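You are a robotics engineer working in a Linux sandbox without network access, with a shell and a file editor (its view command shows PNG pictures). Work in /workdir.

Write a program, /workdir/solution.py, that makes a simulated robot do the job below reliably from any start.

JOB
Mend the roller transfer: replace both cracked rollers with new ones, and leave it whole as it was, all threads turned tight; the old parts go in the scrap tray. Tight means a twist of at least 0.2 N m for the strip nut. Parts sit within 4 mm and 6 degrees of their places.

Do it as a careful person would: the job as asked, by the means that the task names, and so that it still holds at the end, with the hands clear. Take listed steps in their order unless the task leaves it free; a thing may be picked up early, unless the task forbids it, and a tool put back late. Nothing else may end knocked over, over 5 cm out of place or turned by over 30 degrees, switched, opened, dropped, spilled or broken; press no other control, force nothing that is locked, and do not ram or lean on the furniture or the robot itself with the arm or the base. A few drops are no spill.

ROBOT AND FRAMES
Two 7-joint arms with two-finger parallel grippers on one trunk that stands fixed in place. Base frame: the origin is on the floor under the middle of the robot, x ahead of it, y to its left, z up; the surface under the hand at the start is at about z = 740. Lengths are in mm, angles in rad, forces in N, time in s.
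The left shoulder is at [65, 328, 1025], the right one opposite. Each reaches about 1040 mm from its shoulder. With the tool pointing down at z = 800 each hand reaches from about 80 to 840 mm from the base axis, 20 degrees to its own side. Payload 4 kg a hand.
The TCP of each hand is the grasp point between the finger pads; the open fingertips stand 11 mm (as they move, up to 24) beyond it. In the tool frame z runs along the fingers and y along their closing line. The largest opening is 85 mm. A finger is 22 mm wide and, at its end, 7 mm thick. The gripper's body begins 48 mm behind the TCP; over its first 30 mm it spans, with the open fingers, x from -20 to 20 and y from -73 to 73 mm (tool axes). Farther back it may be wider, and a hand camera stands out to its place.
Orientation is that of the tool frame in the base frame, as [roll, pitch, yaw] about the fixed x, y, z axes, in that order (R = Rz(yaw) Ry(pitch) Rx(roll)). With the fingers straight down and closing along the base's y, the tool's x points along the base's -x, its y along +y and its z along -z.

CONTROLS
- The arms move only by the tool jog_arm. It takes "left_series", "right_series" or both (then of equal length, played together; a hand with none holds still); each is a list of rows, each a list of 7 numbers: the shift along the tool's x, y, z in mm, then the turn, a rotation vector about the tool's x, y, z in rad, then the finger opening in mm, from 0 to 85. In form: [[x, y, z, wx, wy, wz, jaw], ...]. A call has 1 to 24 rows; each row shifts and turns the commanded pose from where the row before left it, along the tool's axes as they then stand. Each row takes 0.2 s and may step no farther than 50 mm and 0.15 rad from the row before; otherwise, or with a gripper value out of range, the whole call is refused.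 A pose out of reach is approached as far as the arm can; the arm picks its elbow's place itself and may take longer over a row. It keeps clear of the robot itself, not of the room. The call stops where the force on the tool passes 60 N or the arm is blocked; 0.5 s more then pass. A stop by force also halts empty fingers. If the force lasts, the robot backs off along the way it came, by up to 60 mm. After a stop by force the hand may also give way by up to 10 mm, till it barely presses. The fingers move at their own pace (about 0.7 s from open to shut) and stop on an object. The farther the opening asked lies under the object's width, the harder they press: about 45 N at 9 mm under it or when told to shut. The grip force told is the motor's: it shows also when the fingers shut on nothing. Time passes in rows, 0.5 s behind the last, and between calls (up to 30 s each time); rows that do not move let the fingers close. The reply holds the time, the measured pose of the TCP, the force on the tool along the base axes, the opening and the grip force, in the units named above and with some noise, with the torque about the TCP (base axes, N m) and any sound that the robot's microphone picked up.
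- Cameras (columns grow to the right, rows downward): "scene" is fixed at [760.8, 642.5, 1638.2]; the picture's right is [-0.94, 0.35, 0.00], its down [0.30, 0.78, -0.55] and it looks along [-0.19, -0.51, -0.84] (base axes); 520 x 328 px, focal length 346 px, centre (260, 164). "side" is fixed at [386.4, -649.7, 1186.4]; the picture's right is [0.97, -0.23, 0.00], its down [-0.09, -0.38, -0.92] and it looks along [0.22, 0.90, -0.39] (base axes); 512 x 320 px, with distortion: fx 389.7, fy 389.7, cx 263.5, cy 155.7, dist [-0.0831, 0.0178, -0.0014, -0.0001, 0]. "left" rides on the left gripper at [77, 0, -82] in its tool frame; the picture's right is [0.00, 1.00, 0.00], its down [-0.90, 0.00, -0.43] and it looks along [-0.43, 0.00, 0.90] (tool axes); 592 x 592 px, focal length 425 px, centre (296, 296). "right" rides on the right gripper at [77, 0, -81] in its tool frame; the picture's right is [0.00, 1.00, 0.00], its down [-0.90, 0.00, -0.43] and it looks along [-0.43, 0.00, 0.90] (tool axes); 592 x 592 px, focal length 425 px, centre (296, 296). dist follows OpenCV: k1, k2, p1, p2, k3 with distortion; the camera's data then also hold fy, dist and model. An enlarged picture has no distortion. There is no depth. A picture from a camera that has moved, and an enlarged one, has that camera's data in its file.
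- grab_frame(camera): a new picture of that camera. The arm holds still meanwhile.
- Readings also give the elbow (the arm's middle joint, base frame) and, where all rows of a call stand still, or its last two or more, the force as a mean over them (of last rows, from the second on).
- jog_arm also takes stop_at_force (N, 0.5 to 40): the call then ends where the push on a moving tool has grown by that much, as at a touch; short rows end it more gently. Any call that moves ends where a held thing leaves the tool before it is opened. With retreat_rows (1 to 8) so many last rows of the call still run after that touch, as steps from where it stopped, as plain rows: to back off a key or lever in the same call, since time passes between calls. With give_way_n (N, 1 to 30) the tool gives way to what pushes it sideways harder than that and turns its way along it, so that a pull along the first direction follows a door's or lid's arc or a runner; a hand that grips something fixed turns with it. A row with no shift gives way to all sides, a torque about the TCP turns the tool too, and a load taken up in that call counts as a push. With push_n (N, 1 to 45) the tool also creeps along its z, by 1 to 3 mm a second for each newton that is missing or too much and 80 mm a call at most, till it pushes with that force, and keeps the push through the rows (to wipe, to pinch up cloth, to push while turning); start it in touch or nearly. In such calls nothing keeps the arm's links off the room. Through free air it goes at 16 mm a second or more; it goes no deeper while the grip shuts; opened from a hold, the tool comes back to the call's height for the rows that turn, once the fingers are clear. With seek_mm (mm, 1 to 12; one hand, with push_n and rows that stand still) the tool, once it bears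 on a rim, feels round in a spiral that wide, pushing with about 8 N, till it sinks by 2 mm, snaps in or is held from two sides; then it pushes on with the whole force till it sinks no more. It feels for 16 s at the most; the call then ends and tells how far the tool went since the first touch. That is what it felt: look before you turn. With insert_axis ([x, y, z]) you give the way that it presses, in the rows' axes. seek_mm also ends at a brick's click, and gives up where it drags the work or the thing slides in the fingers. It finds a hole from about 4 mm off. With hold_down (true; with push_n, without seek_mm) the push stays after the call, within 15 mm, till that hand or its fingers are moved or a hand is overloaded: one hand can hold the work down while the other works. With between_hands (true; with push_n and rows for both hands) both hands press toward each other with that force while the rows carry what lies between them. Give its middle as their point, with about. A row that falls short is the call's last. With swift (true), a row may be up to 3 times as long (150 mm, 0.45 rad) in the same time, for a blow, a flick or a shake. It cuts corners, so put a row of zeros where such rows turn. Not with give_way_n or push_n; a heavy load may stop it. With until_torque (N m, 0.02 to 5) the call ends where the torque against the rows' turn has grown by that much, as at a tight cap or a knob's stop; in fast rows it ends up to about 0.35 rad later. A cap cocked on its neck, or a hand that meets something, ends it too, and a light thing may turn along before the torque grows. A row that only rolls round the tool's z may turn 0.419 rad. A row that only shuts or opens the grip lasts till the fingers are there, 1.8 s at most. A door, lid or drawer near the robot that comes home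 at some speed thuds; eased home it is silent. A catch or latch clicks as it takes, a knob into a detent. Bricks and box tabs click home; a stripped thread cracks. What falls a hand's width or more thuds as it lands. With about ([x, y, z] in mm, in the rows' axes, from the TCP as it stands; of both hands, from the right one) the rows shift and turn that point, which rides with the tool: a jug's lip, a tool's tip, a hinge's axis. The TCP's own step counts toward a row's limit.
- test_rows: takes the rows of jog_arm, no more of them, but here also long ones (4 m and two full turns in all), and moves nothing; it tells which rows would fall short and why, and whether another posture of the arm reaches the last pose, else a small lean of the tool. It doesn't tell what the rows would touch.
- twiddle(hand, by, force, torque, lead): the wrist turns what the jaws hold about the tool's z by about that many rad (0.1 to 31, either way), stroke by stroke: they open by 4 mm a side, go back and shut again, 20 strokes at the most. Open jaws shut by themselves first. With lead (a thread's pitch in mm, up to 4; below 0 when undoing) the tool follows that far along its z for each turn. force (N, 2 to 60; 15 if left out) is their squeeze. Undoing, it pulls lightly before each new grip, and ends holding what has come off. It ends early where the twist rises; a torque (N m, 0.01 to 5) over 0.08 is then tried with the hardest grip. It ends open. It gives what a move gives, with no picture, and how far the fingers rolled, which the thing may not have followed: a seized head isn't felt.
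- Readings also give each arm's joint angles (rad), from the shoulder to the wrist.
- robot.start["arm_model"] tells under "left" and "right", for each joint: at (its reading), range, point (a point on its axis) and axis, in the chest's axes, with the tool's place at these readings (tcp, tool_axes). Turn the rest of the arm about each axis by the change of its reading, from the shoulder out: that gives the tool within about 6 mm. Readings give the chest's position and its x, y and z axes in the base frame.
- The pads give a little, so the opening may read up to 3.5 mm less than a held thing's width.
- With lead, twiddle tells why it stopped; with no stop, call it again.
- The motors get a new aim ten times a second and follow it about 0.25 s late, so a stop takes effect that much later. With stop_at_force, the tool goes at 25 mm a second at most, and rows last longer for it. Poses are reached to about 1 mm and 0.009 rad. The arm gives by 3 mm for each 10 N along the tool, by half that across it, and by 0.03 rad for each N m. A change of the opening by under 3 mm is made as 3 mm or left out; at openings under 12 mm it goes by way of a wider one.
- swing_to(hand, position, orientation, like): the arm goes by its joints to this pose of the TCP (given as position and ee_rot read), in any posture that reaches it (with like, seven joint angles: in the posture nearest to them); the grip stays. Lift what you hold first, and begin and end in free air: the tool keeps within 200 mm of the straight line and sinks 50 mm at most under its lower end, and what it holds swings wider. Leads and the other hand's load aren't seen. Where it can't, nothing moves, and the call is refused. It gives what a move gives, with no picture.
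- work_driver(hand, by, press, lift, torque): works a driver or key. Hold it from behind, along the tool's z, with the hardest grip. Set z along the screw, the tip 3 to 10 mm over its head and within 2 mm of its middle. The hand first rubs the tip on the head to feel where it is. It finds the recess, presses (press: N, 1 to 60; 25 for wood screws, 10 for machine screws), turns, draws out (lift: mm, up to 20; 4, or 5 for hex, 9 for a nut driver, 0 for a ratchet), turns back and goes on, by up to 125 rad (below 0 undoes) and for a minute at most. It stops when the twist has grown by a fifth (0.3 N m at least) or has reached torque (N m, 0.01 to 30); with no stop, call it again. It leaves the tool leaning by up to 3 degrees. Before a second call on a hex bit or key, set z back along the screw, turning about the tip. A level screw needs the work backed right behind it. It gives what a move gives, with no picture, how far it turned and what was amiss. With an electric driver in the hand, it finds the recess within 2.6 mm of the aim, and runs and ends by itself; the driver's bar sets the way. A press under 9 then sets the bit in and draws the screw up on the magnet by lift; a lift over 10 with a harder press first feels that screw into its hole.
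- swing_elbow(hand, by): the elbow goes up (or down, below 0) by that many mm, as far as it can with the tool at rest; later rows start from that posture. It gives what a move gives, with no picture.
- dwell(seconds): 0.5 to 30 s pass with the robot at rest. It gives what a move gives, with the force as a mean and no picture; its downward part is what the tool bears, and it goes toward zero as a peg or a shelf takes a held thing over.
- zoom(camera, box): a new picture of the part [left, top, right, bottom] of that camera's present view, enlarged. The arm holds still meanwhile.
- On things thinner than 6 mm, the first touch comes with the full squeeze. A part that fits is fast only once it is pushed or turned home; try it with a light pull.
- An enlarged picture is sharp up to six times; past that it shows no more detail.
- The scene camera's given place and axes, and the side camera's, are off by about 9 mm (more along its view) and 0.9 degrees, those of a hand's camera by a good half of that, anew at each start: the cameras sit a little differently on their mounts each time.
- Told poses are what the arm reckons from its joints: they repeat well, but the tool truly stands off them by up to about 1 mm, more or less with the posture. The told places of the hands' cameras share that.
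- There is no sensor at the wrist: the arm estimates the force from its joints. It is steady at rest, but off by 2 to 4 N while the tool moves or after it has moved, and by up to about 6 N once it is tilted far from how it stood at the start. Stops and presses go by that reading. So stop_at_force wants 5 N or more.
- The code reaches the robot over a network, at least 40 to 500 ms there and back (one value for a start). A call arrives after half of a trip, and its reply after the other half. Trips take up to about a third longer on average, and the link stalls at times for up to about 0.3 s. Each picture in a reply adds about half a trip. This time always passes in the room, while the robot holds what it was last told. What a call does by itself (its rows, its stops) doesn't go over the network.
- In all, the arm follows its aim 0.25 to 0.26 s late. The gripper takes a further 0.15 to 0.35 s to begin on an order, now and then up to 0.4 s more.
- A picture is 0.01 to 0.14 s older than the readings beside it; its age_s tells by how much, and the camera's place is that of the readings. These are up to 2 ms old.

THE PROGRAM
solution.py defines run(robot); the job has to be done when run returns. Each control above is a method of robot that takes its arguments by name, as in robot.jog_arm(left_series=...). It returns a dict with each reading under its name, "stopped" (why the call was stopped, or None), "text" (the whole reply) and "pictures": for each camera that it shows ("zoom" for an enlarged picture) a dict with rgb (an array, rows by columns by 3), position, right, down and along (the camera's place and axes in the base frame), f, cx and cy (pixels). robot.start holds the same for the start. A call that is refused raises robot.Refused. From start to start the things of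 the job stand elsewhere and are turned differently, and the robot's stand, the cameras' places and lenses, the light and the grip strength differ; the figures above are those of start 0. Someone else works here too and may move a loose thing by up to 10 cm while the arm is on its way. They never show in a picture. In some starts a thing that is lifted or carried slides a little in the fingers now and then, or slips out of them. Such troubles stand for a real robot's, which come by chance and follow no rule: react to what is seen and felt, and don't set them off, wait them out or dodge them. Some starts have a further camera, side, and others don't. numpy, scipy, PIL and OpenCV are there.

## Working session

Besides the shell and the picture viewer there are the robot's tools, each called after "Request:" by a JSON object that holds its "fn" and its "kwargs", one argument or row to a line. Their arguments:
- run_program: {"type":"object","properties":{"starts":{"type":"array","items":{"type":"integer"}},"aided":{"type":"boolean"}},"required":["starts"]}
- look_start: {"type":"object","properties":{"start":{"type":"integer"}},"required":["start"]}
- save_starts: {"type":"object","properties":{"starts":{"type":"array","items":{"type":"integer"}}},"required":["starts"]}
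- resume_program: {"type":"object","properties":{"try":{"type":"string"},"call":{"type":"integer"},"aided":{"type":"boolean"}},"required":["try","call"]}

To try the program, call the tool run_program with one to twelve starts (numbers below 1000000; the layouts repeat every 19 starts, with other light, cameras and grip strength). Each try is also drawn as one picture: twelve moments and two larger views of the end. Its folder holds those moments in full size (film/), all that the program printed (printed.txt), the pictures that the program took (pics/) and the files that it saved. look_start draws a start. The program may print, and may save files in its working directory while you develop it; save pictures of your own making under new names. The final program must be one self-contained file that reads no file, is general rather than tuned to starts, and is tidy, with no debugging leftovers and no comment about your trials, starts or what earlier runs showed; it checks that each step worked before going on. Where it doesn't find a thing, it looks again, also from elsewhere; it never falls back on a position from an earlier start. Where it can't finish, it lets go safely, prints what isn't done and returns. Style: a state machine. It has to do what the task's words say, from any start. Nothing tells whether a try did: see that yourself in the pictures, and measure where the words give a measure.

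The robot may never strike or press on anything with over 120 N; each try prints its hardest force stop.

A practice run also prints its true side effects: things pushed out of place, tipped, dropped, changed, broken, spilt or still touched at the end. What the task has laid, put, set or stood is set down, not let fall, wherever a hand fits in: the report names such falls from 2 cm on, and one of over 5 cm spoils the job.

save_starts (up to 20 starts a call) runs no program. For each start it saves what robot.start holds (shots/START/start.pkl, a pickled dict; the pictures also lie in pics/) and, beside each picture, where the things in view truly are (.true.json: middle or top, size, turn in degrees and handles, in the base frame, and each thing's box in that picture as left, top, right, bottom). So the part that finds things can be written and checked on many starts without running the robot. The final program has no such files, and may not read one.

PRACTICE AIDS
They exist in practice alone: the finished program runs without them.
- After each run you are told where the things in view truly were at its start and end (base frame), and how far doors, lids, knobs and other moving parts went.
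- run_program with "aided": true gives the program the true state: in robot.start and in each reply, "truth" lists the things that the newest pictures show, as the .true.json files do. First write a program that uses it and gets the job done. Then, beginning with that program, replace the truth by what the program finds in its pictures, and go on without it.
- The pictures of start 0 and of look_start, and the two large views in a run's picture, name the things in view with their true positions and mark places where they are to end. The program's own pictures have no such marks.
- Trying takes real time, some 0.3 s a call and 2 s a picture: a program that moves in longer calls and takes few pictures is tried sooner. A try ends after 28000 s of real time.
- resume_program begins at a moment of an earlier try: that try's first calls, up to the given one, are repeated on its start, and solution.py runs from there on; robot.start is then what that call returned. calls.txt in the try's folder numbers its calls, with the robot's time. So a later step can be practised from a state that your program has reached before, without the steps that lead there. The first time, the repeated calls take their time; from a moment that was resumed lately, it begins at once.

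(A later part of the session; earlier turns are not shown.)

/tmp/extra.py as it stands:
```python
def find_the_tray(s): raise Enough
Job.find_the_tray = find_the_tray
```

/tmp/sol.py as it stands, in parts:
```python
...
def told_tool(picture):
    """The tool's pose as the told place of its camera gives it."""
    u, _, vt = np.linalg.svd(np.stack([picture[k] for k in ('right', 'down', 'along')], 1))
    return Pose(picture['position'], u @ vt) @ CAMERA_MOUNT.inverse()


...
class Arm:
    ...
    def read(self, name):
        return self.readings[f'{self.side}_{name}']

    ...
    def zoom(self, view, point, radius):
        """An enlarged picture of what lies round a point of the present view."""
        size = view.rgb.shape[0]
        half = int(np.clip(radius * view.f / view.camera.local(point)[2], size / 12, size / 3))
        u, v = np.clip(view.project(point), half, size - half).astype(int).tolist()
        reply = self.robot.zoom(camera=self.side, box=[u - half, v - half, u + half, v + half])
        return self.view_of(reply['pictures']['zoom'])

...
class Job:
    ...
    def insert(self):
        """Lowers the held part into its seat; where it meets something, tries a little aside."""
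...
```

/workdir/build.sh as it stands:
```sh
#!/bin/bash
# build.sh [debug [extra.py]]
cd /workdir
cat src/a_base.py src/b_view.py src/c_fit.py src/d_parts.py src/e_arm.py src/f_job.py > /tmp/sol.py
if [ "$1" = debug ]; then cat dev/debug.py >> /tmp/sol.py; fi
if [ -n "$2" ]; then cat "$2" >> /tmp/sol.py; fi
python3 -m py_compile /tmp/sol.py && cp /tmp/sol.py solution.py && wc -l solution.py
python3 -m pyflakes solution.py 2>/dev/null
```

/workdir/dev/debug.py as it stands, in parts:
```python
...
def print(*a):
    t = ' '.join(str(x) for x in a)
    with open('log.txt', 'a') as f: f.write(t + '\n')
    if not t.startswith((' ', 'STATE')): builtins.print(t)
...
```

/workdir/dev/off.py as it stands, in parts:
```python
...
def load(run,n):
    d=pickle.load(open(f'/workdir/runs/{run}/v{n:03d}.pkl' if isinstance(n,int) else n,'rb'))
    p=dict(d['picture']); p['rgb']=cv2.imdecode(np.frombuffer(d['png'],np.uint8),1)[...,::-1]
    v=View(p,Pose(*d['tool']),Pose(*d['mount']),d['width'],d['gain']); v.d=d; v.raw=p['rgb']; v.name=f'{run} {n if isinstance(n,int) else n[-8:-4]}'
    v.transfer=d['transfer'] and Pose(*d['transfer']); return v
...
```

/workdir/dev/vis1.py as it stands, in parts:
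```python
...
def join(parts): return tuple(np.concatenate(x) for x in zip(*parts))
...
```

Request:
{"fn": "run_program", "kwargs": {
  "starts": [64,65,66,67,68,69,70,71,72,73,74,75],
  "aided": false
}}

```text
start 64: the program ran to its end; ended at 1110 s after 414 calls; force stops 0; side effects: none; picture: runs/023_start64/film.png
truly, at the start (base frame, mm): white roller middle [620.0, 210.0, 777.0], turned -90.0 degrees; white roller middle [650.0, -163.0, 765.0], turned -90.0 degrees; white roller middle [620.0, 122.0, 777.0], turned -90.0 degrees; white roller middle [620.0, 78.0, 777.0], turned -90.0 degrees; white roller middle [650.0, -216.0, 765.0], turned -90.0 degrees; white roller middle [620.0, -10.0, 777.0], turned -90.0 degrees; guide strip middle [551.0, 100.0, 792.0], turned -90.0 degrees; guide strip middle [689.0, 100.0, 792.0], turned -90.0 degrees; strip nut middle [551.0, 100.0, 805.0], turned -90.0 degrees; strip nut middle [689.0, 100.0, 805.0], turned -90.0 degrees; cracked roller middle [620.0, 166.0, 777.0], turned -90.0 degrees; cracked roller middle [620.0, 34.0, 777.0], turned -90.0 degrees; scrap tray top [688.0, 402.0, 744.0], turned -85.0 degrees; scrap tray middle [688.0, 402.0, 760.0], turned -85.0 degrees
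truly, at the end (base frame, mm): white roller middle [620.0, 210.0, 777.0], turned -90.0 degrees; white roller middle [619.0, 35.0, 777.0], turned -90.0 degrees; white roller middle [620.0, 122.0, 777.0], turned -90.0 degrees; white roller middle [620.0, 78.0, 777.0], turned -90.0 degrees; white roller middle [620.0, 166.0, 777.0], turned -90.0 degrees; white roller middle [620.0, -10.0, 777.0], turned -90.0 degrees; guide strip middle [551.0, 100.0, 792.0], turned -90.0 degrees; guide strip middle [689.0, 100.0, 792.0], turned -90.0 degrees; strip nut middle [551.0, 100.0, 805.0], turned 141.0 degrees; strip nut middle [689.0, 100.0, 805.0], turned -123.0 degrees; cracked roller middle [691.0, 378.0, 757.0], turned -85.0 degrees; cracked roller middle [687.0, 424.0, 757.0], turned -85.0 degrees; scrap tray top [688.0, 402.0, 744.0], turned -85.0 degrees; scrap tray middle [688.0, 402.0, 760.0], turned -85.0 degrees
insert: the nut (x +69, y +0) has slipped out of the fingers
The transfer is mended.

start 65: the program ran to its end; ended at 993 s after 417 calls; force stops 0; side effects: none; picture: runs/023_start65/film.png
truly, at the start (base frame, mm): white roller middle [570.0, 160.0, 777.0], turned -90.0 degrees; white roller middle [600.0, -214.0, 765.0], turned -90.0 degrees; white roller middle [570.0, 72.0, 777.0], turned -90.0 degrees; white roller middle [570.0, 28.0, 777.0], turned -90.0 degrees; white roller middle [600.0, -266.0, 765.0], turned -90.0 degrees; white roller middle [570.0, -60.0, 777.0], turned -90.0 degrees; guide strip middle [501.0, 50.0, 792.0], turned -90.0 degrees; guide strip middle [639.0, 50.0, 792.0], turned -90.0 degrees; strip nut middle [501.0, 50.0, 805.0], turned -90.0 degrees; strip nut middle [639.0, 50.0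, 805.0], turned -90.0 degrees; cracked roller middle [570.0, 116.0, 777.0], turned -90.0 degrees; cracked roller middle [570.0, -16.0, 777.0], turned -90.0 degrees; scrap tray top [478.0, 300.0, 744.0], turned -79.0 degrees; scrap tray middle [478.0, 300.0, 760.0], turned -79.0 degrees
truly, at the end (base frame, mm): white roller middle [570.0, 160.0, 777.0], turned -90.0 degrees; white roller middle [570.0, -16.0, 777.0], turned -90.0 degrees; white roller middle [570.0, 72.0, 777.0], turned -90.0 degrees; white roller middle [570.0, 28.0, 777.0], turned -90.0 degrees; white roller middle [569.0, 116.0, 777.0], turned -90.0 degrees; white roller middle [570.0, -60.0, 777.0], turned -90.0 degrees; guide strip middle [502.0, 50.0, 792.0], turned -90.0 degrees; guide strip middle [639.0, 50.0, 792.0], turned -90.0 degrees; strip nut middle [501.0, 50.0, 805.0], turned 128.0 degrees; strip nut middle [639.0, 50.0, 805.0], turned 47.0 degrees; cracked roller middle [482.0, 278.0, 757.0], turned -79.0 degrees; cracked roller middle [472.0, 323.0, 757.0], turned -79.0 degrees; scrap tray top [478.0, 300.0, 744.0], turned -79.0 degrees; scrap tray middle [478.0, 300.0, 760.0], turned -79.0 degrees
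The transfer is mended.

start 66: the program ran to its end; ended at 1040 s after 460 calls; force stops 0; side effects: none; picture: runs/023_start66/film.png
truly, at the start (base frame, mm): white roller middle [570.0, 260.0, 777.0], turned -90.0 degrees; white roller middle [600.0, -114.0, 765.0], turned -90.0 degrees; white roller middle [570.0, 172.0, 777.0], turned -90.0 degrees; white roller middle [570.0, 128.0, 777.0], turned -90.0 degrees; white roller middle [600.0, -166.0, 765.0], turned -90.0 degrees; white roller middle [570.0, 40.0, 777.0], turned -90.0 degrees; guide strip middle [501.0, 150.0, 792.0], turned -90.0 degrees; guide strip middle [639.0, 150.0, 792.0], turned -90.0 degrees; strip nut middle [501.0, 150.0, 805.0], turned -90.0 degrees; strip nut middle [639.0, 150.0, 805.0], turned -90.0 degrees; cracked roller middle [570.0, 216.0, 777.0], turned -90.0 degrees; cracked roller middle [570.0, 84.0, 777.0], turned -90.0 degrees; scrap tray top [570.0, 470.0, 744.0], turned -71.0 degrees; scrap tray middle [570.0, 470.0, 760.0], turned -71.0 degrees
truly, at the end (base frame, mm): white roller middle [570.0, 260.0, 777.0], turned -90.0 degrees; white roller middle [569.0, 84.0, 777.0], turned -90.0 degrees; white roller middle [570.0, 172.0, 777.0], turned -90.0 degrees; white roller middle [570.0, 128.0, 777.0], turned -90.0 degrees; white roller middle [570.0, 216.0, 777.0], turned -90.0 degrees; white roller middle [570.0, 40.0, 777.0], turned -90.0 degrees; guide strip middle [501.0, 151.0, 792.0], turned -90.0 degrees; guide strip middle [639.0, 150.0, 792.0], turned -90.0 degrees; strip nut middle [501.0, 150.0, 805.0], turned -126.0 degrees; strip nut middle [639.0, 150.0, 805.0], turned -121.0 degrees; cracked roller middle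 [578.0, 446.0, 757.0], turned -71.0 degrees; cracked roller middle [561.0, 495.0, 757.0], turned -71.0 degrees; scrap tray top [570.0, 470.0, 744.0], turned -71.0 degrees; scrap tray middle [570.0, 470.0, 760.0], turned -71.0 degrees
The transfer is mended.

start 67: the program ran to its end; ended at 974 s after 408 calls; force stops 0; side effects: none; picture: runs/023_start67/film.png
truly, at the start (base frame, mm): white roller middle [570.0, 110.0, 777.0], turned -90.0 degrees; white roller middle [600.0, -264.0, 765.0], turned -90.0 degrees; white roller middle [570.0, 22.0, 777.0], turned -90.0 degrees; white roller middle [570.0, -22.0, 777.0], turned -90.0 degrees; white roller middle [600.0, -316.0, 765.0], turned -90.0 degrees; white roller middle [570.0, -110.0, 777.0], turned -90.0 degrees; guide strip middle [501.0, 0.0, 792.0], turned -90.0 degrees; guide strip middle [639.0, 0.0, 792.0], turned -90.0 degrees; strip nut middle [501.0, 0.0, 805.0], turned -90.0 degrees; strip nut middle [639.0, 0.0, 805.0], turned -90.0 degrees; cracked roller middle [570.0, 66.0, 777.0], turned -90.0 degrees; cracked roller middle [570.0, -66.0, 777.0], turned -90.0 degrees; scrap tray top [621.0, 309.0, 744.0], turned -61.0 degrees; scrap tray middle [621.0, 309.0, 760.0], turned -61.0 degrees; leaflet middle [900.0, -98.0, 873.0], turned -94.0 degrees
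truly, at the end (base frame, mm): white roller middle [570.0, 110.0, 777.0], turned -90.0 degrees; white roller middle [569.0, -66.0, 777.0], turned -90.0 degrees; white roller middle [570.0, 22.0, 777.0], turned -90.0 degrees; white roller middle [570.0, -22.0, 777.0], turned -90.0 degrees; white roller middle [570.0, 66.0, 777.0], turned -90.0 degrees; white roller middle [570.0, -110.0, 777.0], turned -90.0 degrees; guide strip middle [501.0, -1.0, 792.0], turned -90.0 degrees; guide strip middle [639.0, -1.0, 792.0], turned -90.0 degrees; strip nut middle [501.0, 0.0, 805.0], turned 40.0 degrees; strip nut middle [639.0, 0.0, 805.0], turned 44.0 degrees; cracked roller middle [634.0, 288.0, 757.0], turned -60.0 degrees; cracked roller middle [613.0, 330.0, 757.0], turned -61.0 degrees; scrap tray top [622.0, 309.0, 744.0], turned -61.0 degrees; scrap tray middle [622.0, 309.0, 760.0], turned -61.0 degrees
The transfer is mended.

start 68: the program ran to its end; ended at 1031 s after 431 calls; force stops 0; side effects: none; picture: runs/023_start68/film.png
truly, at the start (base frame, mm): white roller middle [670.0, 210.0, 777.0], turned -90.0 degrees; white roller middle [700.0, -163.0, 765.0], turned -90.0 degrees; white roller middle [670.0, 122.0, 777.0], turned -90.0 degrees; white roller middle [670.0, 78.0, 777.0], turned -90.0 degrees; white roller middle [700.0, -216.0, 765.0], turned -90.0 degrees; white roller middle [670.0, -10.0, 777.0], turned -90.0 degrees; guide strip middle [601.0, 100.0, 792.0], turned -90.0 degrees; guide strip middle [739.0, 100.0, 792.0], turned -90.0 degrees; strip nut middle [601.0, 100.0, 805.0], turned -90.0 degrees; strip nut middle [739.0, 100.0, 805.0], turned -90.0 degrees; cracked roller middle [670.0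, 166.0, 777.0], turned -90.0 degrees; cracked roller middle [670.0, 34.0, 777.0], turned -90.0 degrees; scrap tray top [652.0, 409.0, 744.0], turned -94.0 degrees; scrap tray middle [652.0, 409.0, 760.0], turned -94.0 degrees
truly, at the end (base frame, mm): white roller middle [670.0, 211.0, 777.0], turned -90.0 degrees; white roller middle [669.0, 34.0, 777.0], turned -90.0 degrees; white roller middle [670.0, 123.0, 777.0], turned -90.0 degrees; white roller middle [670.0, 78.0, 777.0], turned -90.0 degrees; white roller middle [671.0, 167.0, 777.0], turned -90.0 degrees; white roller middle [670.0, -10.0, 777.0], turned -90.0 degrees; guide strip middle [601.0, 100.0, 792.0], turned -90.0 degrees; guide strip middle [739.0, 100.0, 792.0], turned -90.0 degrees; strip nut middle [601.0, 100.0, 805.0], turned 140.0 degrees; strip nut middle [739.0, 100.0, 805.0], turned -12.0 degrees; cracked roller middle [652.0, 386.0, 757.0], turned -94.0 degrees; cracked roller middle [654.0, 434.0, 757.0], turned -94.0 degrees; scrap tray top [652.0, 409.0, 744.0], turned -94.0 degrees; scrap tray middle [652.0, 409.0, 760.0], turned -94.0 degrees
The transfer is mended.

start 69: the program ran to its end; ended at 1103 s after 487 calls; force stops 0; side effects: none; picture: runs/023_start69/film.png
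truly, at the start (base frame, mm): white roller middle [620.0, 60.0, 777.0], turned -90.0 degrees; white roller middle [650.0, -313.0, 765.0], turned -90.0 degrees; white roller middle [620.0, -28.0, 777.0], turned -90.0 degrees; white roller middle [620.0, -72.0, 777.0], turned -90.0 degrees; white roller middle [650.0, -366.0, 765.0], turned -90.0 degrees; white roller middle [620.0, -160.0, 777.0], turned -90.0 degrees; guide strip middle [551.0, -50.0, 792.0], turned -90.0 degrees; guide strip middle [689.0, -50.0, 792.0], turned -90.0 degrees; strip nut middle [551.0, -50.0, 805.0], turned -90.0 degrees; strip nut middle [689.0, -50.0, 805.0], turned -90.0 degrees; cracked roller middle [620.0, 16.0, 777.0], turned -90.0 degrees; cracked roller middle [620.0, -116.0, 777.0], turned -90.0 degrees; scrap tray top [557.0, 268.0, 744.0], turned -121.0 degrees; scrap tray middle [557.0, 268.0, 760.0], turned -121.0 degrees
truly, at the end (base frame, mm): white roller middle [620.0, 60.0, 777.0], turned -90.0 degrees; white roller middle [619.0, -115.0, 777.0], turned -90.0 degrees; white roller middle [620.0, -28.0, 777.0], turned -90.0 degrees; white roller middle [620.0, -72.0, 777.0], turned -90.0 degrees; white roller middle [619.0, 16.0, 777.0], turned -90.0 degrees; white roller middle [620.0, -160.0, 777.0], turned -90.0 degrees; guide strip middle [551.0, -49.0, 792.0], turned -90.0 degrees; guide strip middle [689.0, -49.0, 792.0], turned -90.0 degrees; strip nut middle [551.0, -50.0, 805.0], turned -30.0 degrees; strip nut middle [689.0, -50.0, 805.0], turned -113.0 degrees; cracked roller middle [544.0, 247.0, 757.0], turned -122.0 degrees; cracked roller middle [570.0, 291.0, 757.0], turned -121.0 degrees; scrap tray top [557.0, 268.0, 744.0], turned -121.0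 degrees; scrap tray middle [557.0, 268.0, 760.0], turned -121.0 degrees
fetch: the white roller (x +0, y +66) has slipped out of the fingers
insert: the nut (x +69, y +0) has slipped out of the fingers
The transfer is mended.

start 70: the program ran to its end; ended at 1212 s after 505 calls; force stops 0; side effects: none; picture: runs/023_start70/film.png
truly, at the start (base frame, mm): white roller middle [570.0, 160.0, 777.0], turned -90.0 degrees; white roller middle [600.0, -214.0, 765.0], turned -90.0 degrees; white roller middle [570.0, 72.0, 777.0], turned -90.0 degrees; white roller middle [570.0, 28.0, 777.0], turned -90.0 degrees; white roller middle [600.0, -266.0, 765.0], turned -90.0 degrees; white roller middle [570.0, -60.0, 777.0], turned -90.0 degrees; guide strip middle [501.0, 50.0, 792.0], turned -90.0 degrees; guide strip middle [639.0, 50.0, 792.0], turned -90.0 degrees; strip nut middle [501.0, 50.0, 805.0], turned -90.0 degrees; strip nut middle [639.0, 50.0, 805.0], turned -90.0 degrees; cracked roller middle [570.0, 116.0, 777.0], turned -90.0 degrees; cracked roller middle [570.0, -16.0, 777.0], turned -90.0 degrees; scrap tray top [641.0, 362.0, 744.0], turned -71.0 degrees; scrap tray middle [641.0, 362.0, 760.0], turned -71.0 degrees
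truly, at the end (base frame, mm): white roller middle [570.0, 160.0, 777.0], turned -90.0 degrees; white roller middle [569.0, -16.0, 777.0], turned -90.0 degrees; white roller middle [570.0, 72.0, 777.0], turned -90.0 degrees; white roller middle [570.0, 28.0, 777.0], turned -90.0 degrees; white roller middle [569.0, 116.0, 777.0], turned -90.0 degrees; white roller middle [570.0, -60.0, 777.0], turned -90.0 degrees; guide strip middle [500.0, 50.0, 792.0], turned -90.0 degrees; guide strip middle [639.0, 50.0, 792.0], turned -90.0 degrees; strip nut middle [501.0, 50.0, 805.0], turned 132.0 degrees; strip nut middle [639.0, 50.0, 805.0], turned 76.0 degrees; cracked roller middle [648.0, 339.0, 757.0], turned -71.0 degrees; cracked roller middle [632.0, 387.0, 757.0], turned -71.0 degrees; scrap tray top [641.0, 362.0, 744.0], turned -71.0 degrees; scrap tray middle [641.0, 362.0, 760.0], turned -71.0 degrees
fetch: the strip (x -69, y +0) has slipped out of the fingers
insert: the nut (x +69, y +0) has slipped out of the fingers
insert: the nut (x +69, y +0) has slipped out of the fingers
The transfer is mended.

start 71: the program ran to its end; ended at 993 s after 465 calls; force stops 0; side effects: none; picture: runs/023_start71/film.png
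truly, at the start (base frame, mm): white roller middle [570.0, 60.0, 777.0], turned -90.0 degrees; white roller middle [600.0, -313.0, 765.0], turned -90.0 degrees; white roller middle [570.0, -28.0, 777.0], turned -90.0 degrees; white roller middle [570.0, -72.0, 777.0], turned -90.0 degrees; white roller middle [600.0, -366.0, 765.0], turned -90.0 degrees; white roller middle [570.0, -160.0, 777.0], turned -90.0 degrees; guide strip middle [501.0, -50.0, 792.0], turned -90.0 degrees; guide strip middle [639.0, -50.0, 792.0], turned -90.0 degrees; strip nut middle [501.0, -50.0, 805.0], turned -90.0 degrees; strip nut middle [639.0, -50.0, 805.0], turned -90.0 degrees; cracked roller middle [570.0, 16.0, 777.0], turned -90.0 degrees; cracked roller middle [570.0, -116.0, 777.0], turned -90.0 degrees; scrap tray top [609.0, 240.0, 744.0], turned -79.0 degrees; scrap tray middle [609.0, 240.0, 760.0], turned -79.0 degrees
truly, at the end (base frame, mm): white roller middle [570.0, 60.0, 777.0], turned -90.0 degrees; white roller middle [569.0, -116.0, 777.0], turned -90.0 degrees; white roller middle [570.0, -27.0, 777.0], turned -90.0 degrees; white roller middle [570.0, -72.0, 777.0], turned -90.0 degrees; white roller middle [569.0, 16.0, 777.0], turned -90.0 degrees; white roller middle [570.0, -160.0, 777.0], turned -90.0 degrees; guide strip middle [501.0, -49.0, 792.0], turned -90.0 degrees; guide strip middle [640.0, -50.0, 792.0], turned -90.0 degrees; strip nut middle [501.0, -50.0, 805.0], turned 60.0 degrees; strip nut middle [639.0, -50.0, 805.0], turned -128.0 degrees; cracked roller middle [615.0, 218.0, 757.0], turned -79.0 degrees; cracked roller middle [605.0, 263.0, 757.0], turned -79.0 degrees; scrap tray top [609.0, 240.0, 744.0], turned -79.0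 degrees; scrap tray middle [609.0, 240.0, 760.0], turned -79.0 degrees
insert: the strip (x +69, y +0) has slipped out of the fingers
insert: the nut (x -69, y +0) has slipped out of the fingers
The transfer is mended.

start 72: the program ran to its end; ended at 1143 s after 489 calls; force stops 0; side effects: none; picture: runs/023_start72/film.png
truly, at the start (base frame, mm): white roller middle [570.0, 160.0, 777.0], turned -90.0 degrees; white roller middle [600.0, -214.0, 765.0], turned -90.0 degrees; white roller middle [570.0, 72.0, 777.0], turned -90.0 degrees; white roller middle [570.0, 28.0, 777.0], turned -90.0 degrees; white roller middle [600.0, -266.0, 765.0], turned -90.0 degrees; white roller middle [570.0, -60.0, 777.0], turned -90.0 degrees; guide strip middle [501.0, 50.0, 792.0], turned -90.0 degrees; guide strip middle [639.0, 50.0, 792.0], turned -90.0 degrees; strip nut middle [501.0, 50.0, 805.0], turned -90.0 degrees; strip nut middle [639.0, 50.0, 805.0], turned -90.0 degrees; cracked roller middle [570.0, 116.0, 777.0], turned -90.0 degrees; cracked roller middle [570.0, -16.0, 777.0], turned -90.0 degrees; scrap tray top [639.0, 395.0, 744.0], turned -56.0 degrees; scrap tray middle [639.0, 395.0, 760.0], turned -56.0 degrees
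truly, at the end (base frame, mm): white roller middle [570.0, 160.0, 777.0], turned -90.0 degrees; white roller middle [570.0, -16.0, 777.0], turned -90.0 degrees; white roller middle [570.0, 72.0, 777.0], turned -90.0 degrees; white roller middle [570.0, 28.0, 777.0], turned -90.0 degrees; white roller middle [569.0, 116.0, 777.0], turned -90.0 degrees; white roller middle [570.0, -60.0, 777.0], turned -90.0 degrees; guide strip middle [501.0, 49.0, 792.0], turned -90.0 degrees; guide strip middle [639.0, 50.0, 792.0], turned -90.0 degrees; strip nut middle [501.0, 50.0, 805.0], turned 138.0 degrees; strip nut middle [639.0, 50.0, 805.0], turned 55.0 degrees; cracked roller middle [653.0, 374.0, 757.0], turned -56.0 degrees; cracked roller middle [627.0, 413.0, 757.0], turned -56.0 degrees; scrap tray middle [639.0, 395.0, 760.0], turned -56.0 degrees
The transfer is mended.

start 73: the program ran to its end; ended at 1109 s after 508 calls; force stops 0; side effects: none; picture: runs/023_start73/film.png
truly, at the start (base frame, mm): white roller middle [670.0, 160.0, 777.0], turned -90.0 degrees; white roller middle [700.0, -214.0, 765.0], turned -90.0 degrees; white roller middle [670.0, 72.0, 777.0], turned -90.0 degrees; white roller middle [670.0, 28.0, 777.0], turned -90.0 degrees; white roller middle [700.0, -266.0, 765.0], turned -90.0 degrees; white roller middle [670.0, -60.0, 777.0], turned -90.0 degrees; guide strip middle [601.0, 50.0, 792.0], turned -90.0 degrees; guide strip middle [739.0, 50.0, 792.0], turned -90.0 degrees; strip nut middle [601.0, 50.0, 805.0], turned -90.0 degrees; strip nut middle [739.0, 50.0, 805.0], turned -90.0 degrees; cracked roller middle [670.0, 116.0, 777.0], turned -90.0 degrees; cracked roller middle [670.0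, -16.0, 777.0], turned -90.0 degrees; scrap tray top [752.0, 354.0, 744.0], turned -82.0 degrees
truly, at the end (base frame, mm): white roller middle [670.0, 160.0, 777.0], turned -90.0 degrees; white roller middle [670.0, -16.0, 777.0], turned -90.0 degrees; white roller middle [670.0, 72.0, 777.0], turned -90.0 degrees; white roller middle [670.0, 28.0, 777.0], turned -90.0 degrees; white roller middle [671.0, 116.0, 777.0], turned -90.0 degrees; white roller middle [670.0, -60.0, 777.0], turned -90.0 degrees; guide strip middle [601.0, 50.0, 792.0], turned -90.0 degrees; guide strip middle [739.0, 50.0, 792.0], turned -90.0 degrees; strip nut middle [601.0, 50.0, 805.0], turned 138.0 degrees; strip nut middle [739.0, 50.0, 805.0], turned -39.0 degrees; cracked roller middle [756.0, 332.0, 757.0], turned -82.0 degrees; cracked roller middle [751.0, 375.0, 757.0], turned -82.0 degrees; scrap tray top [752.0, 354.0, 744.0], turned -82.0 degrees
fetch: the fingers met something on their way to the strip
The transfer is mended.

start 74: the program ran to its end; ended at 1121 s after 643 calls; force stops 0; side effects: none; picture: runs/023_start74/film.png
truly, at the start (base frame, mm): white roller middle [570.0, 60.0, 777.0], turned -90.0 degrees; white roller middle [600.0, -313.0, 765.0], turned -90.0 degrees; white roller middle [570.0, -28.0, 777.0], turned -90.0 degrees; white roller middle [570.0, -72.0, 777.0], turned -90.0 degrees; white roller middle [600.0, -366.0, 765.0], turned -90.0 degrees; white roller middle [570.0, -160.0, 777.0], turned -90.0 degrees; guide strip middle [501.0, -50.0, 792.0], turned -90.0 degrees; guide strip middle [639.0, -50.0, 792.0], turned -90.0 degrees; strip nut middle [501.0, -50.0, 805.0], turned -90.0 degrees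; strip nut middle [639.0, -50.0, 805.0], turned -90.0 degrees; cracked roller middle [570.0, 16.0, 777.0], turned -90.0 degrees; cracked roller middle [570.0, -116.0, 777.0], turned -90.0 degrees; scrap tray top [521.0, 293.0, 744.0], turned -64.0 degrees; scrap tray middle [521.0, 293.0, 760.0], turned -64.0 degrees
truly, at the end (base frame, mm): white roller middle [570.0, 60.0, 777.0], turned -90.0 degrees; white roller middle [569.0, -116.0, 777.0], turned -90.0 degrees; white roller middle [570.0, -28.0, 777.0], turned -90.0 degrees; white roller middle [570.0, -72.0, 777.0], turned -90.0 degrees; white roller middle [569.0, 16.0, 777.0], turned -90.0 degrees; white roller middle [570.0, -160.0, 777.0], turned -90.0 degrees; guide strip middle [501.0, -49.0, 792.0], turned -90.0 degrees; guide strip middle [639.0, -49.0, 792.0], turned 90.0 degrees; strip nut middle [501.0, -50.0, 805.0], turned -27.0 degrees; strip nut middle [639.0, -50.0, 805.0], turned -79.0 degrees; cracked roller middle [533.0, 271.0, 757.0], turned -64.0 degrees; cracked roller middle [511.0, 317.0, 757.0], turned -64.0 degrees; scrap tray top [521.0, 293.0, 744.0], turned -64.0 degrees; scrap tray middle [521.0, 293.0, 760.0], turned -64.0 degrees
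park: the nut (x +69, y +0) has slipped out of the fingers
insert: the strip (x +69, y +0) does not go into its place
The transfer is mended.

start 75: the program ran to its end; ended at 1080 s after 469 calls; force stops 0; side effects: none; picture: runs/023_start75/film.png
truly, at the start (base frame, mm): white roller middle [570.0, 60.0, 777.0], turned -90.0 degrees; white roller middle [600.0, -314.0, 765.0], turned -90.0 degrees; white roller middle [570.0, -28.0, 777.0], turned -90.0 degrees; white roller middle [570.0, -72.0, 777.0], turned -90.0 degrees; white roller middle [600.0, -366.0, 765.0], turned -90.0 degrees; white roller middle [570.0, -160.0, 777.0], turned -90.0 degrees; guide strip middle [501.0, -50.0, 792.0], turned -90.0 degrees; guide strip middle [639.0, -50.0, 792.0], turned -90.0 degrees; strip nut middle [501.0, -50.0, 805.0], turned -90.0 degrees; strip nut middle [639.0, -50.0, 805.0], turned -90.0 degrees; cracked roller middle [570.0, 16.0, 777.0], turned -90.0 degrees; cracked roller middle [570.0, -116.0, 777.0], turned -90.0 degrees; scrap tray top [686.0, 256.0, 744.0], turned -100.0 degrees; scrap tray middle [686.0, 256.0, 760.0], turned -100.0 degrees; leaflet middle [877.0, -77.0, 873.0], turned -79.0 degrees
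truly, at the end (base frame, mm): white roller middle [570.0, 60.0, 777.0], turned -90.0 degrees; white roller middle [569.0, -116.0, 777.0], turned -90.0 degrees; white roller middle [570.0, -28.0, 777.0], turned -90.0 degrees; white roller middle [570.0, -72.0, 777.0], turned -90.0 degrees; white roller middle [570.0, 16.0, 777.0], turned -90.0 degrees; white roller middle [570.0, -160.0, 777.0], turned -90.0 degrees; guide strip middle [502.0, -50.0, 792.0], turned -90.0 degrees; guide strip middle [640.0, -49.0, 792.0], turned -90.0 degrees; strip nut middle [501.0, -50.0, 805.0], turned -29.0 degrees; strip nut middle [639.0, -50.0, 805.0], turned -123.0 degrees; cracked roller middle [682.0, 232.0, 757.0], turned -100.0 degrees; cracked roller middle [691.0, 282.0, 757.0], turned -100.0 degrees; scrap tray top [686.0, 256.0, 744.0], turned -100.0 degrees
fetch: the fingers did not get hold of the strip
The transfer is mended.
```

```bash
cd /workdir/runs && for s in 73 74 75; do echo "== $s"; awk '$2>520 && $2<860 {printf "%s:%d%s ",$1,$2,($4=="jog_arm"?"":substr($4,1,1))}' 023_start$s/calls.txt | cut -c1-2300; echo; done; cat 023_start74/pics/$(ls 023_start74/pics | grep json | sed -n 60p)
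```

```text
== 73
213:520 214:520g 215:525 216:525 217:528 218:529 219:532 220:536 221:536 222:536g 223:538 224:542 225:543 226:545 227:548 228:548g 229:553s 230:556 231:556g 232:558 233:558g 234:561 235:564 236:565 237:567 238:572 239:572g 240:573 241:573 242:576 243:577 244:579 245:581 246:581g 247:583 248:583g 249:584 250:585g 251:587 252:587g 253:590 254:592 255:594 256:596 257:599 258:600g 259:600 260:601 261:602 262:603 263:606 264:607 265:608 266:610 267:610g 268:612 269:612g 270:613 271:616s 272:620 273:620g 274:622 275:622g 276:624 277:627 278:628 279:631 280:634 281:634g 282:635z 283:636 284:639 285:640 286:642 287:644 288:644g 289:646 290:646g 291:647 292:647g 293:649 294:649g 295:652 296:655 297:656 298:661 299:663 300:664 301:664g 302:667 303:667g 304:669 305:669g 306:671 307:671g 308:674 309:674g 310:676 311:679 312:680 313:683 314:685 315:685g 316:686z 317:687 318:688 319:689 320:690 321:691 322:694 323:695 324:697 325:698 326:698g 327:700 328:700g 329:703 330:703g 331:703z 332:705 333:708 334:709 335:712 336:715 337:715g 338:716z 339:716 340:717 341:718 342:719 343:719 344:721 345:724 346:728 347:730 348:735 349:737 350:741 351:744 352:748 353:751 354:755 355:758 356:763 357:765 358:770 359:772 360:777 361:779 362:784 363:787 364:791 365:794 366:798 367:801 368:805 369:809 370:813 371:816 372:821 373:824 374:828 375:831 376:835 377:838 378:842 379:846 380:850 381:853 382:857 

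== 74
238:521 239:521g 240:523 241:526 242:527 243:530 244:534 245:534g 246:534z 247:535 248:536 249:537 250:538 251:538 252:540 253:541 254:542 255:542g 256:542z 257:543 258:545 259:546 260:547 261:547g 262:547z 263:548 264:549 265:550 266:550 267:551 268:553 269:554 270:555 271:555g 272:556z 273:556 274:557 275:558 276:559 277:561 278:561 279:562g 280:562z 281:563 282:564 283:565 284:565 285:566 286:568 287:569 288:570 289:570g 290:570z 291:571 292:572 293:573 294:573 295:574 296:576 297:577 298:578 299:578g 300:578z 301:579 302:580 303:581 304:581 305:582 306:584 307:585 308:586 309:586g 310:586z 311:587 312:588 313:589 314:590 315:590 316:592 317:593 318:594 319:594g 320:595z 321:595 322:596 323:597 324:598 325:598 326:600 327:601 328:602 329:602g 330:603z 331:603 332:604 333:605 334:606 335:607 336:608 337:610 338:610 339:610g 340:611z 341:612 342:612 343:613 344:614 345:615 346:616 347:617 348:618 349:618g 350:618z 351:619 352:620 353:621 354:622 355:623 356:624 357:625 358:626 359:626g 360:627z 361:628 362:629 363:630 364:631 365:631g 366:631z 367:632 368:633 369:634 370:635 371:635 372:637 373:638 374:639 375:639g 376:639z 377:640 378:641 379:642 380:642 381:643 382:645 383:646 384:647 385:647g 386:647z 387:648 388:649 389:650 390:650 391:651 392:653 393:654 394:655 395:655g 396:655z 397:656 398:657 399:658 400:658 401:659 402:661 403:662 404:663 405:663g 406:663z 407:664 408:665 409:666 410:667 411:667 412:669 413:670 414:671 415:671g 416:672z 417:673 418:673 419:674 420:675 421:676 422:678 423:679 424:679g 425:679z 426:680 427:681 428:682 429:682 430:683 431:684 432:686 433:686 434:686g 435:687z 436:688 437:689 438:690 439:690 440:691 441:692 442:694 443:694 444:695g 445:695z 446:696 447:697 448:698 449:699 450:700 451:701 452:701g 453:702z 454:703 455:703 456:704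 457:705 458:706 459:707 460:708 461:709 462:713 463:714 464:717 465:718 466:720 467:721 468:721g 469:722 470:722g 471:724 472:724g 473:726 474:729 475:730 476:732 477:736 478:736g 479:737z 480:738 481:739 482:739 483:740 484:741 485:744 486:745 487:747 488:748 489:748g 490:751 491:751g 492:753 493:753g 494:755 495:755g 496:757 497:760 498:761 499:764 500:766 501:766g 502:766z 503:767 504:768 505:769 506:769 507:770 508:773 509:775 510:776 511:778 512:778g 513:780 514:780g 515:783 516:784g 517:784

== 75
203:521 204:522 205:525 206:529 207:529g 208:530 209:531 210:532 211:533 212:534 213:537 214:538 215:540 216:542 217:542g 218:544 219:545g 220:547 221:548g 222:549 223:550g 224:553 225:557 226:558 227:561 228:564 229:564g 230:565 231:566 232:567 233:568 234:569 235:572 236:573 237:575 238:577 239:577g 240:579 241:579g 242:582 243:582g 244:584 245:584g 246:587 247:589 248:591 249:592 250:598 251:600 252:602 253:602g 254:605 255:606g 256:608 257:608g 258:611 259:611g 260:616 261:618 262:620 263:623 264:624 265:626 266:629 267:630 268:632 269:635 270:635g 271:637 272:637g 273:639 274:642 275:643 276:646 277:649 278:649g 279:651z 280:652 281:653 282:653 283:654 284:655 285:659 286:660 287:662 288:664 289:664g 290:666 291:666g 292:668 293:668g 294:670 295:670g 296:672 297:675 298:677 299:679 300:682 301:682g 302:683z 303:684 304:685 305:686 306:687 307:688 308:690 309:692 310:694 311:696 312:698 313:698g 314:700 315:700g 316:704 317:704g 318:704z 319:707 320:709 321:711 322:713 323:719 324:719g 325:719z 326:721 327:721 328:722 329:723 330:724 331:726 332:732 333:734 334:741 335:747 336:749 337:756 338:762 339:764 340:771 341:777 342:779 343:787 344:792 345:795 346:802 347:807 348:810 349:817 350:824 351:826 352:833 353:839 354:841 355:849 356:850 357:853 358:854 359:855 360:856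 361:857 362:858 363:859 

{"position": [613.7, -115.7, 1000.2], "right": [0.0022, -1.0, -0.0039], "down": [-0.9893, -0.0028, 0.146], "along": [-0.146, 0.0035, -0.9893], "f": 424.8, "cx": 296.0, "cy": 296.0, "age_s": 0.039}
```

```bash
cd /workdir && cat > dev/bycall.py <<'EOF'
import sys,glob,json,cv2,numpy as np
def pics(run):
    calls=[int(l.split()[0]) for l in open(f'/workdir/runs/{run}/calls.txt') if l.split()[3] in('grab_frame','zoom')]
    files=sorted((f for f in glob.glob(f'/workdir/runs/{run}/pics/*.png') if not f.split('/')[-1].startswith('000')),key=lambda f:int(f.split('/')[-1].split('_')[0]))
    assert len(calls)==len(files),(len(calls),len(files))
    return dict(zip(calls,files))
if __name__=='__main__':
    cols,size=int(sys.argv[1]),int(sys.argv[2]); ims=[]
    for a in sys.argv[3:]:
        run,ns=a.split(':'); P=pics(run)
        for n in ns.split(','):
            im=cv2.resize(cv2.imread(P[int(n)]),(size,size),interpolation=cv2.INTER_AREA)
            cv2.putText(im,f'{run[-2:]} #{n}',(4,16),0,0.5,(0,255,255),1); ims.append(im)
    while len(ims)%cols: ims.append(np.zeros_like(ims[0]))
    cv2.imwrite('/workdir/v/t.png',np.vstack([np.hstack(ims[i:i+cols]) for i in range(0,len(ims),cols)]))
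EOF
python3 dev/bycall.py 4 320 023_start73:292,294,301,303 023_start75:242,244,253,255 023_start74:239,245,246,478
```

```text
Traceback (most recent call last):
  File "/workdir/dev/bycall.py", line 12, in <module>
    im=cv2.resize(cv2.imread(P[int(n)]),(size,size),interpolation=cv2.INTER_AREA)
                             ~^^^^^^^^
KeyError: 242
```

View /workdir/v/t.png

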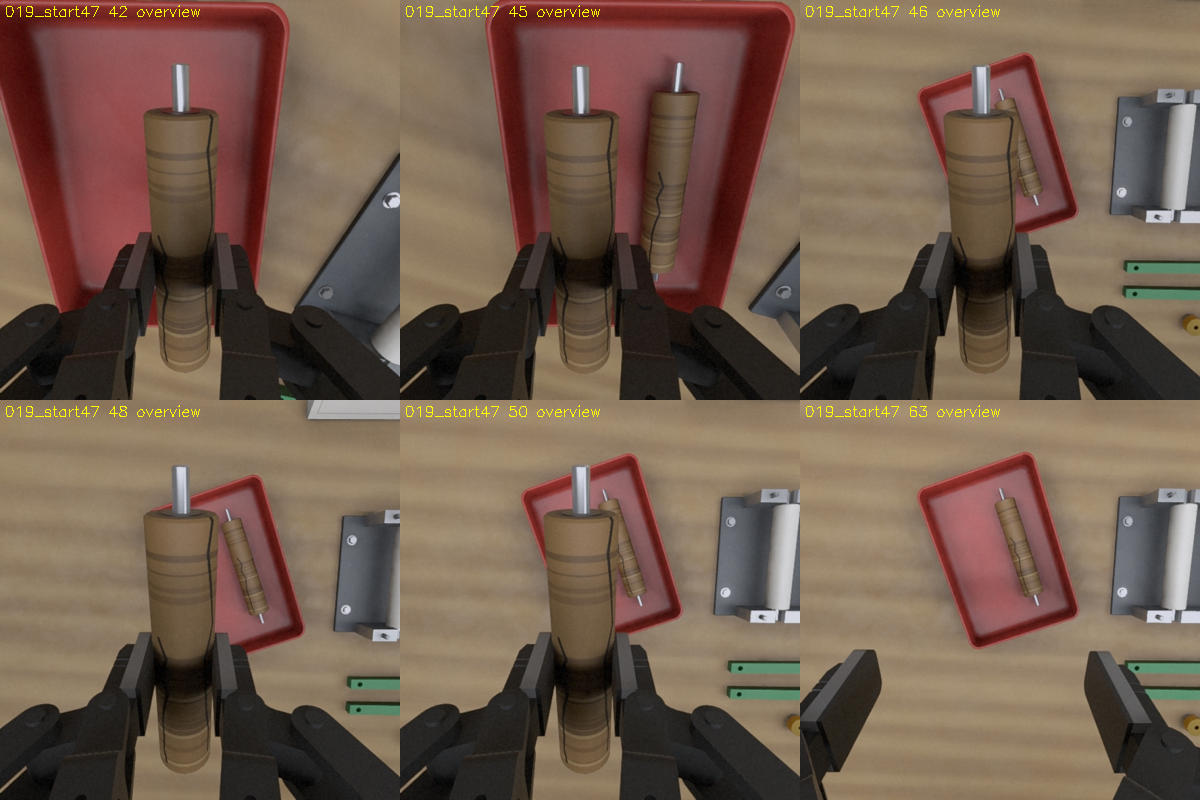

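```bash
cd /workdir && python3 dev/bycall.py 4 320 023_start73:292,294,301,303 023_start75:243,245,253,255 023_start74:239,245,246,478
```

```text
(no output)
```

View /workdir/v/t.png

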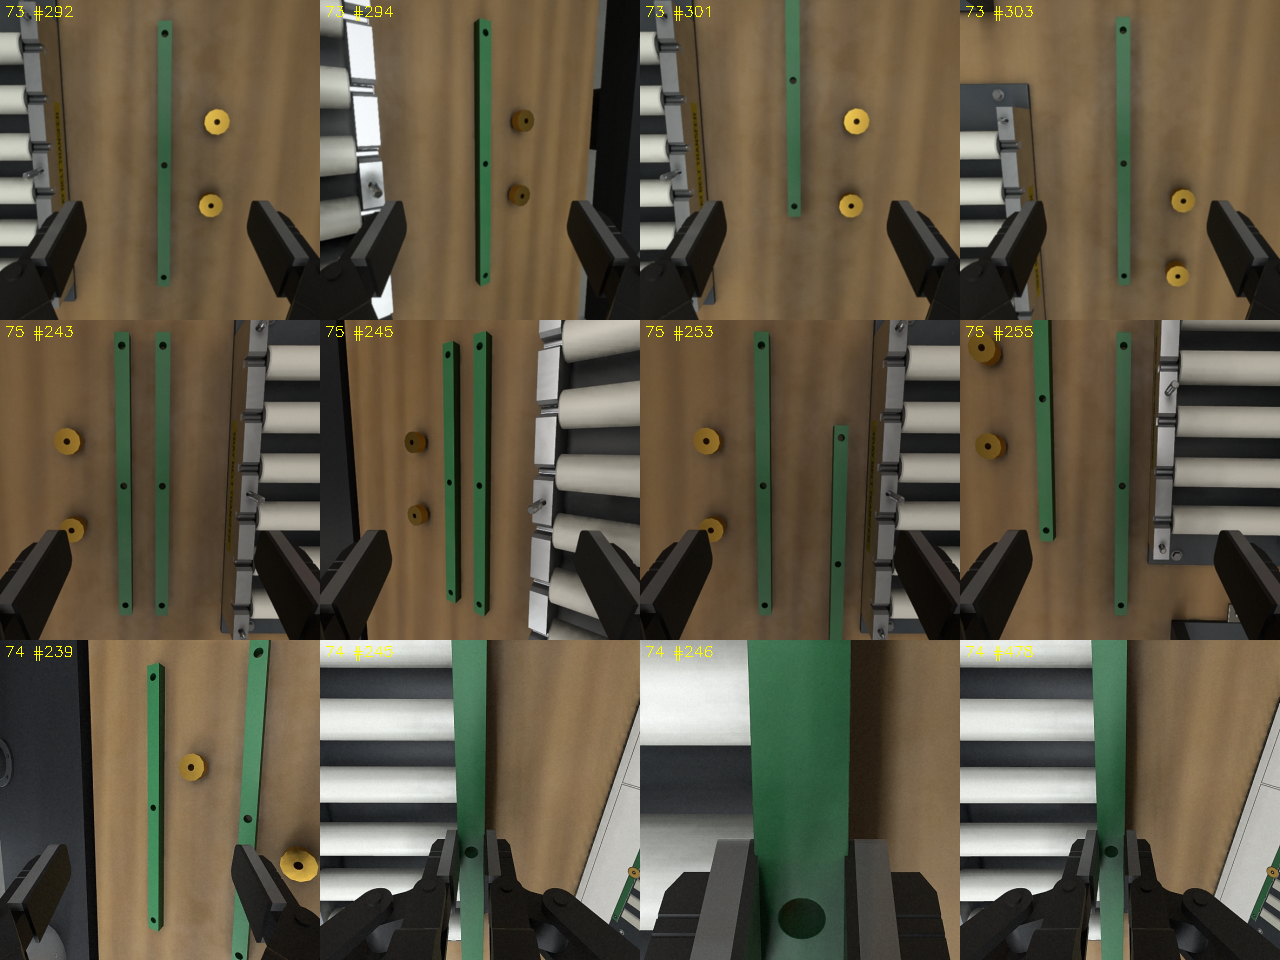

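```bash
cd /workdir && sed -n '244,266p;476,487p' runs/023_start74/calls.txt | tr '\n' ';'; cat > solution.py <<'EOF'
import json
def show(r):
    print(r['time'], r['right_position'], r['right_ee_rot'], r['right_ft_force'], r['right_moment'], r['right_width'], r.get('stopped'))
def run(robot):
    show(robot.start)
    r = robot.grab_frame(camera='right')
    for t in r.get('truth') or []:
        if t['name'] in ('guide strip',): print(json.dumps(t))
    robot.zoom(camera='right', box=[230, 330, 330, 430])
    robot.grab_frame(camera='left')
    robot.zoom(camera='scene', box=[200, 60, 400, 200])
EOF
```

```text
244 534.0 s jog_arm;245 534.0 s grab_frame;246 534.9 s zoom;247 535.7 s jog_arm;248 536.5 s jog_arm;249 537.2 s jog_arm;250 538.0 s jog_arm;251 538.8 s jog_arm;252 540.3 s jog_arm;253 541.5 s jog_arm;254 542.3 s jog_arm;255 542.4 s grab_frame;256 542.8 s zoom;257 543.7 s jog_arm;258 545.2 s jog_arm;259 546.4 s jog_arm;260 547.3 s jog_arm;261 547.3 s grab_frame;262 547.8 s zoom;263 548.6 s jog_arm;264 549.4 s jog_arm;265 550.1 s jog_arm;266 550.9 s jog_arm;476 732.8 s jog_arm;477 736.8 s jog_arm;478 736.9 s grab_frame;479 737.5 s zoom;480 738.3 s jog_arm;481 739.0 s jog_arm;482 739.8 s jog_arm;483 740.5 s jog_arm;484 741.3 s jog_arm;485 744.4 s jog_arm;486 745.5 s jog_arm;487 747.3 s jog_arm;
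```

Request:
{"fn": "resume_program", "kwargs": {
  "try": "023_start74",
  "call": 253,
  "aided": true
}}

```text
start 74: the program ran to its end; ended at 542 s after 4 calls; force stops 0; side effects: roller strip is still touched; picture: runs/024_start74/film.png
truly, at the start (base frame, mm): white roller middle [570.0, 60.0, 777.0], turned -90.0 degrees; white roller middle [600.0, -313.0, 765.0], turned -90.0 degrees; white roller middle [570.0, -28.0, 777.0], turned -90.0 degrees; white roller middle [570.0, -72.0, 777.0], turned -90.0 degrees; white roller middle [600.0, -366.0, 765.0], turned -90.0 degrees; white roller middle [570.0, -160.0, 777.0], turned -90.0 degrees; guide strip middle [501.0, -50.0, 792.0], turned -90.0 degrees; guide strip middle [639.0, -50.0, 792.0], turned -90.0 degrees; strip nut middle [501.0, -50.0, 805.0], turned -90.0 degrees; strip nut middle [639.0, -50.0, 805.0], turned -90.0 degrees; cracked roller middle [570.0, 16.0, 777.0], turned -90.0 degrees; cracked roller middle [570.0, -116.0, 777.0], turned -90.0 degrees; scrap tray top [521.0, 293.0, 744.0], turned -64.0 degrees; scrap tray middle [521.0, 293.0, 760.0], turned -64.0 degrees
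truly, at the end (base frame, mm): white roller middle [570.0, 60.0, 777.0], turned -90.0 degrees; white roller middle [569.0, -116.0, 777.0], turned -90.0 degrees; white roller middle [570.0, -28.0, 777.0], turned -90.0 degrees; white roller middle [570.0, -72.0, 777.0], turned -90.0 degrees; white roller middle [569.0, 16.0, 777.0], turned -90.0 degrees; white roller middle [570.0, -160.0, 777.0], turned -90.0 degrees; guide strip middle [384.0, -49.0, 746.0], turned -90.0 degrees; guide strip middle [639.0, -54.0, 817.0], turned 90.0 degrees; strip nut middle [331.0, -5.0, 747.0], turned -158.0 degrees; strip nut middle [424.0, -80.0, 747.0], turned 161.0 degrees; cracked roller middle [533.0, 271.0, 757.0], turned -64.0 degrees; cracked roller middle [511.0, 317.0, 757.0], turned -64.0 degrees; scrap tray top [521.0, 293.0, 744.0], turned -64.0 degrees; leaflet middle [863.0, 22.0, 873.0], turned -97.0 degrees; scrap tray middle [521.0, 293.0, 760.0], turned -64.0 degrees
541.5 [638.7, -55.0, 838.9] [3.142, -0.098, 1.567] [-2.1, 0.8, -1.3] [-0.21, -0.09, 0.06] 14.0 stopped in row 3 (right hand): the force on the tool changed by as much as was asked; the commanded pose now lies on the row's line, as far along as the tool got
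{"name": "guide strip", "centre": [384.0, -49.0, 746.0], "size": [290.0, 14.0, 12.0], "yaw": -90.0, "tilt": 0, "foot_top_z": [740.0, 752.0]}
{"name": "guide strip", "centre": [638.0, -54.0, 817.0], "size": [290.0, 14.0, 12.0], "yaw": 90.0, "tilt": 0, "foot_top_z": [811.0, 824.0]}
```

```bash
cd /workdir && ./build.sh; md5sum solution.py; ls runs | tail -1; ls runs/$(ls runs | tail -1)/pics
```

```text
1731 solution.py
090a2b3f2b13d0ce0956cd73bf3bf164  solution.py
024_start74
296_right.json
296_right.png
297_zoom.json
297_zoom.png
298_left.json
298_left.png
299_zoom.json
299_zoom.png
```

```bash
cd /workdir && cat > /tmp/t3.py <<'EOF'
exec(open('/workdir/dev/off.py').read())
import json
sys.path.insert(0,'/workdir/dev'); import bycall
def pic(f):
    d=json.load(open(f[:-4]+'.json')); d={k:np.array(v) if isinstance(v,list) else v for k,v in d.items()}
    d['rgb']=cv2.imread(f)[...,::-1]; return d
P=bycall.pics('023_start74')
probe=pic('/workdir/runs/024_start74/pics/296_right.png')
print('offset',told_tool(probe).p-[638.7,-55.0,838.9])
R=[(c,f) for c,f in P.items() if 'right' in f]
print([(c,told_tool(pic(f)).p.round().tolist()) for c,f in R[:12]])
pickle.dump((P,),open('/tmp/P.pkl','wb'))
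EOF
python3 /tmp/t3.py; python3 - <<'EOF'
import sys; sys.path.insert(0,'/workdir/dev'); import bycall
P=bycall.pics('023_start74'); print(' '.join(f"{c}{f.split('_')[-1][0]}" for c,f in P.items() if c<250))
EOF
```

```text
offset [-0.48  0.14  0.01]
[(8, [519.0, -48.0, 1018.0]), (11, [498.0, -81.0, 988.0]), (14, [596.0, -151.0, 925.0]), (17, [569.0, -43.0, 956.0]), (20, [537.0, 50.0, 932.0]), (23, [537.0, -170.0, 932.0]), (26, [567.0, -42.0, 956.0]), (29, [489.0, 38.0, 925.0]), (32, [509.0, -74.0, 899.0]), (65, [517.0, -344.0, 1015.0]), (67, [595.0, -366.0, 906.0]), (69, [594.0, -440.0, 885.0])]
4l 8r 11r 14r 17r 20r 23r 26r 29r 32r 37l 40l 43l 46l 49l 52l 55l 58l 60l 62l 65r 67r 69r 71r 73r 75r 77r 98r 99z 105r 126r 127z 132r 134r 135z 137r 142r 143z 149r 154r 155z 165l 171l 177l 179l 185l 191l 194r 196r 202r 212r 214r 216r 218r 224r 233r 235r 237r 239r 245r 246z
```

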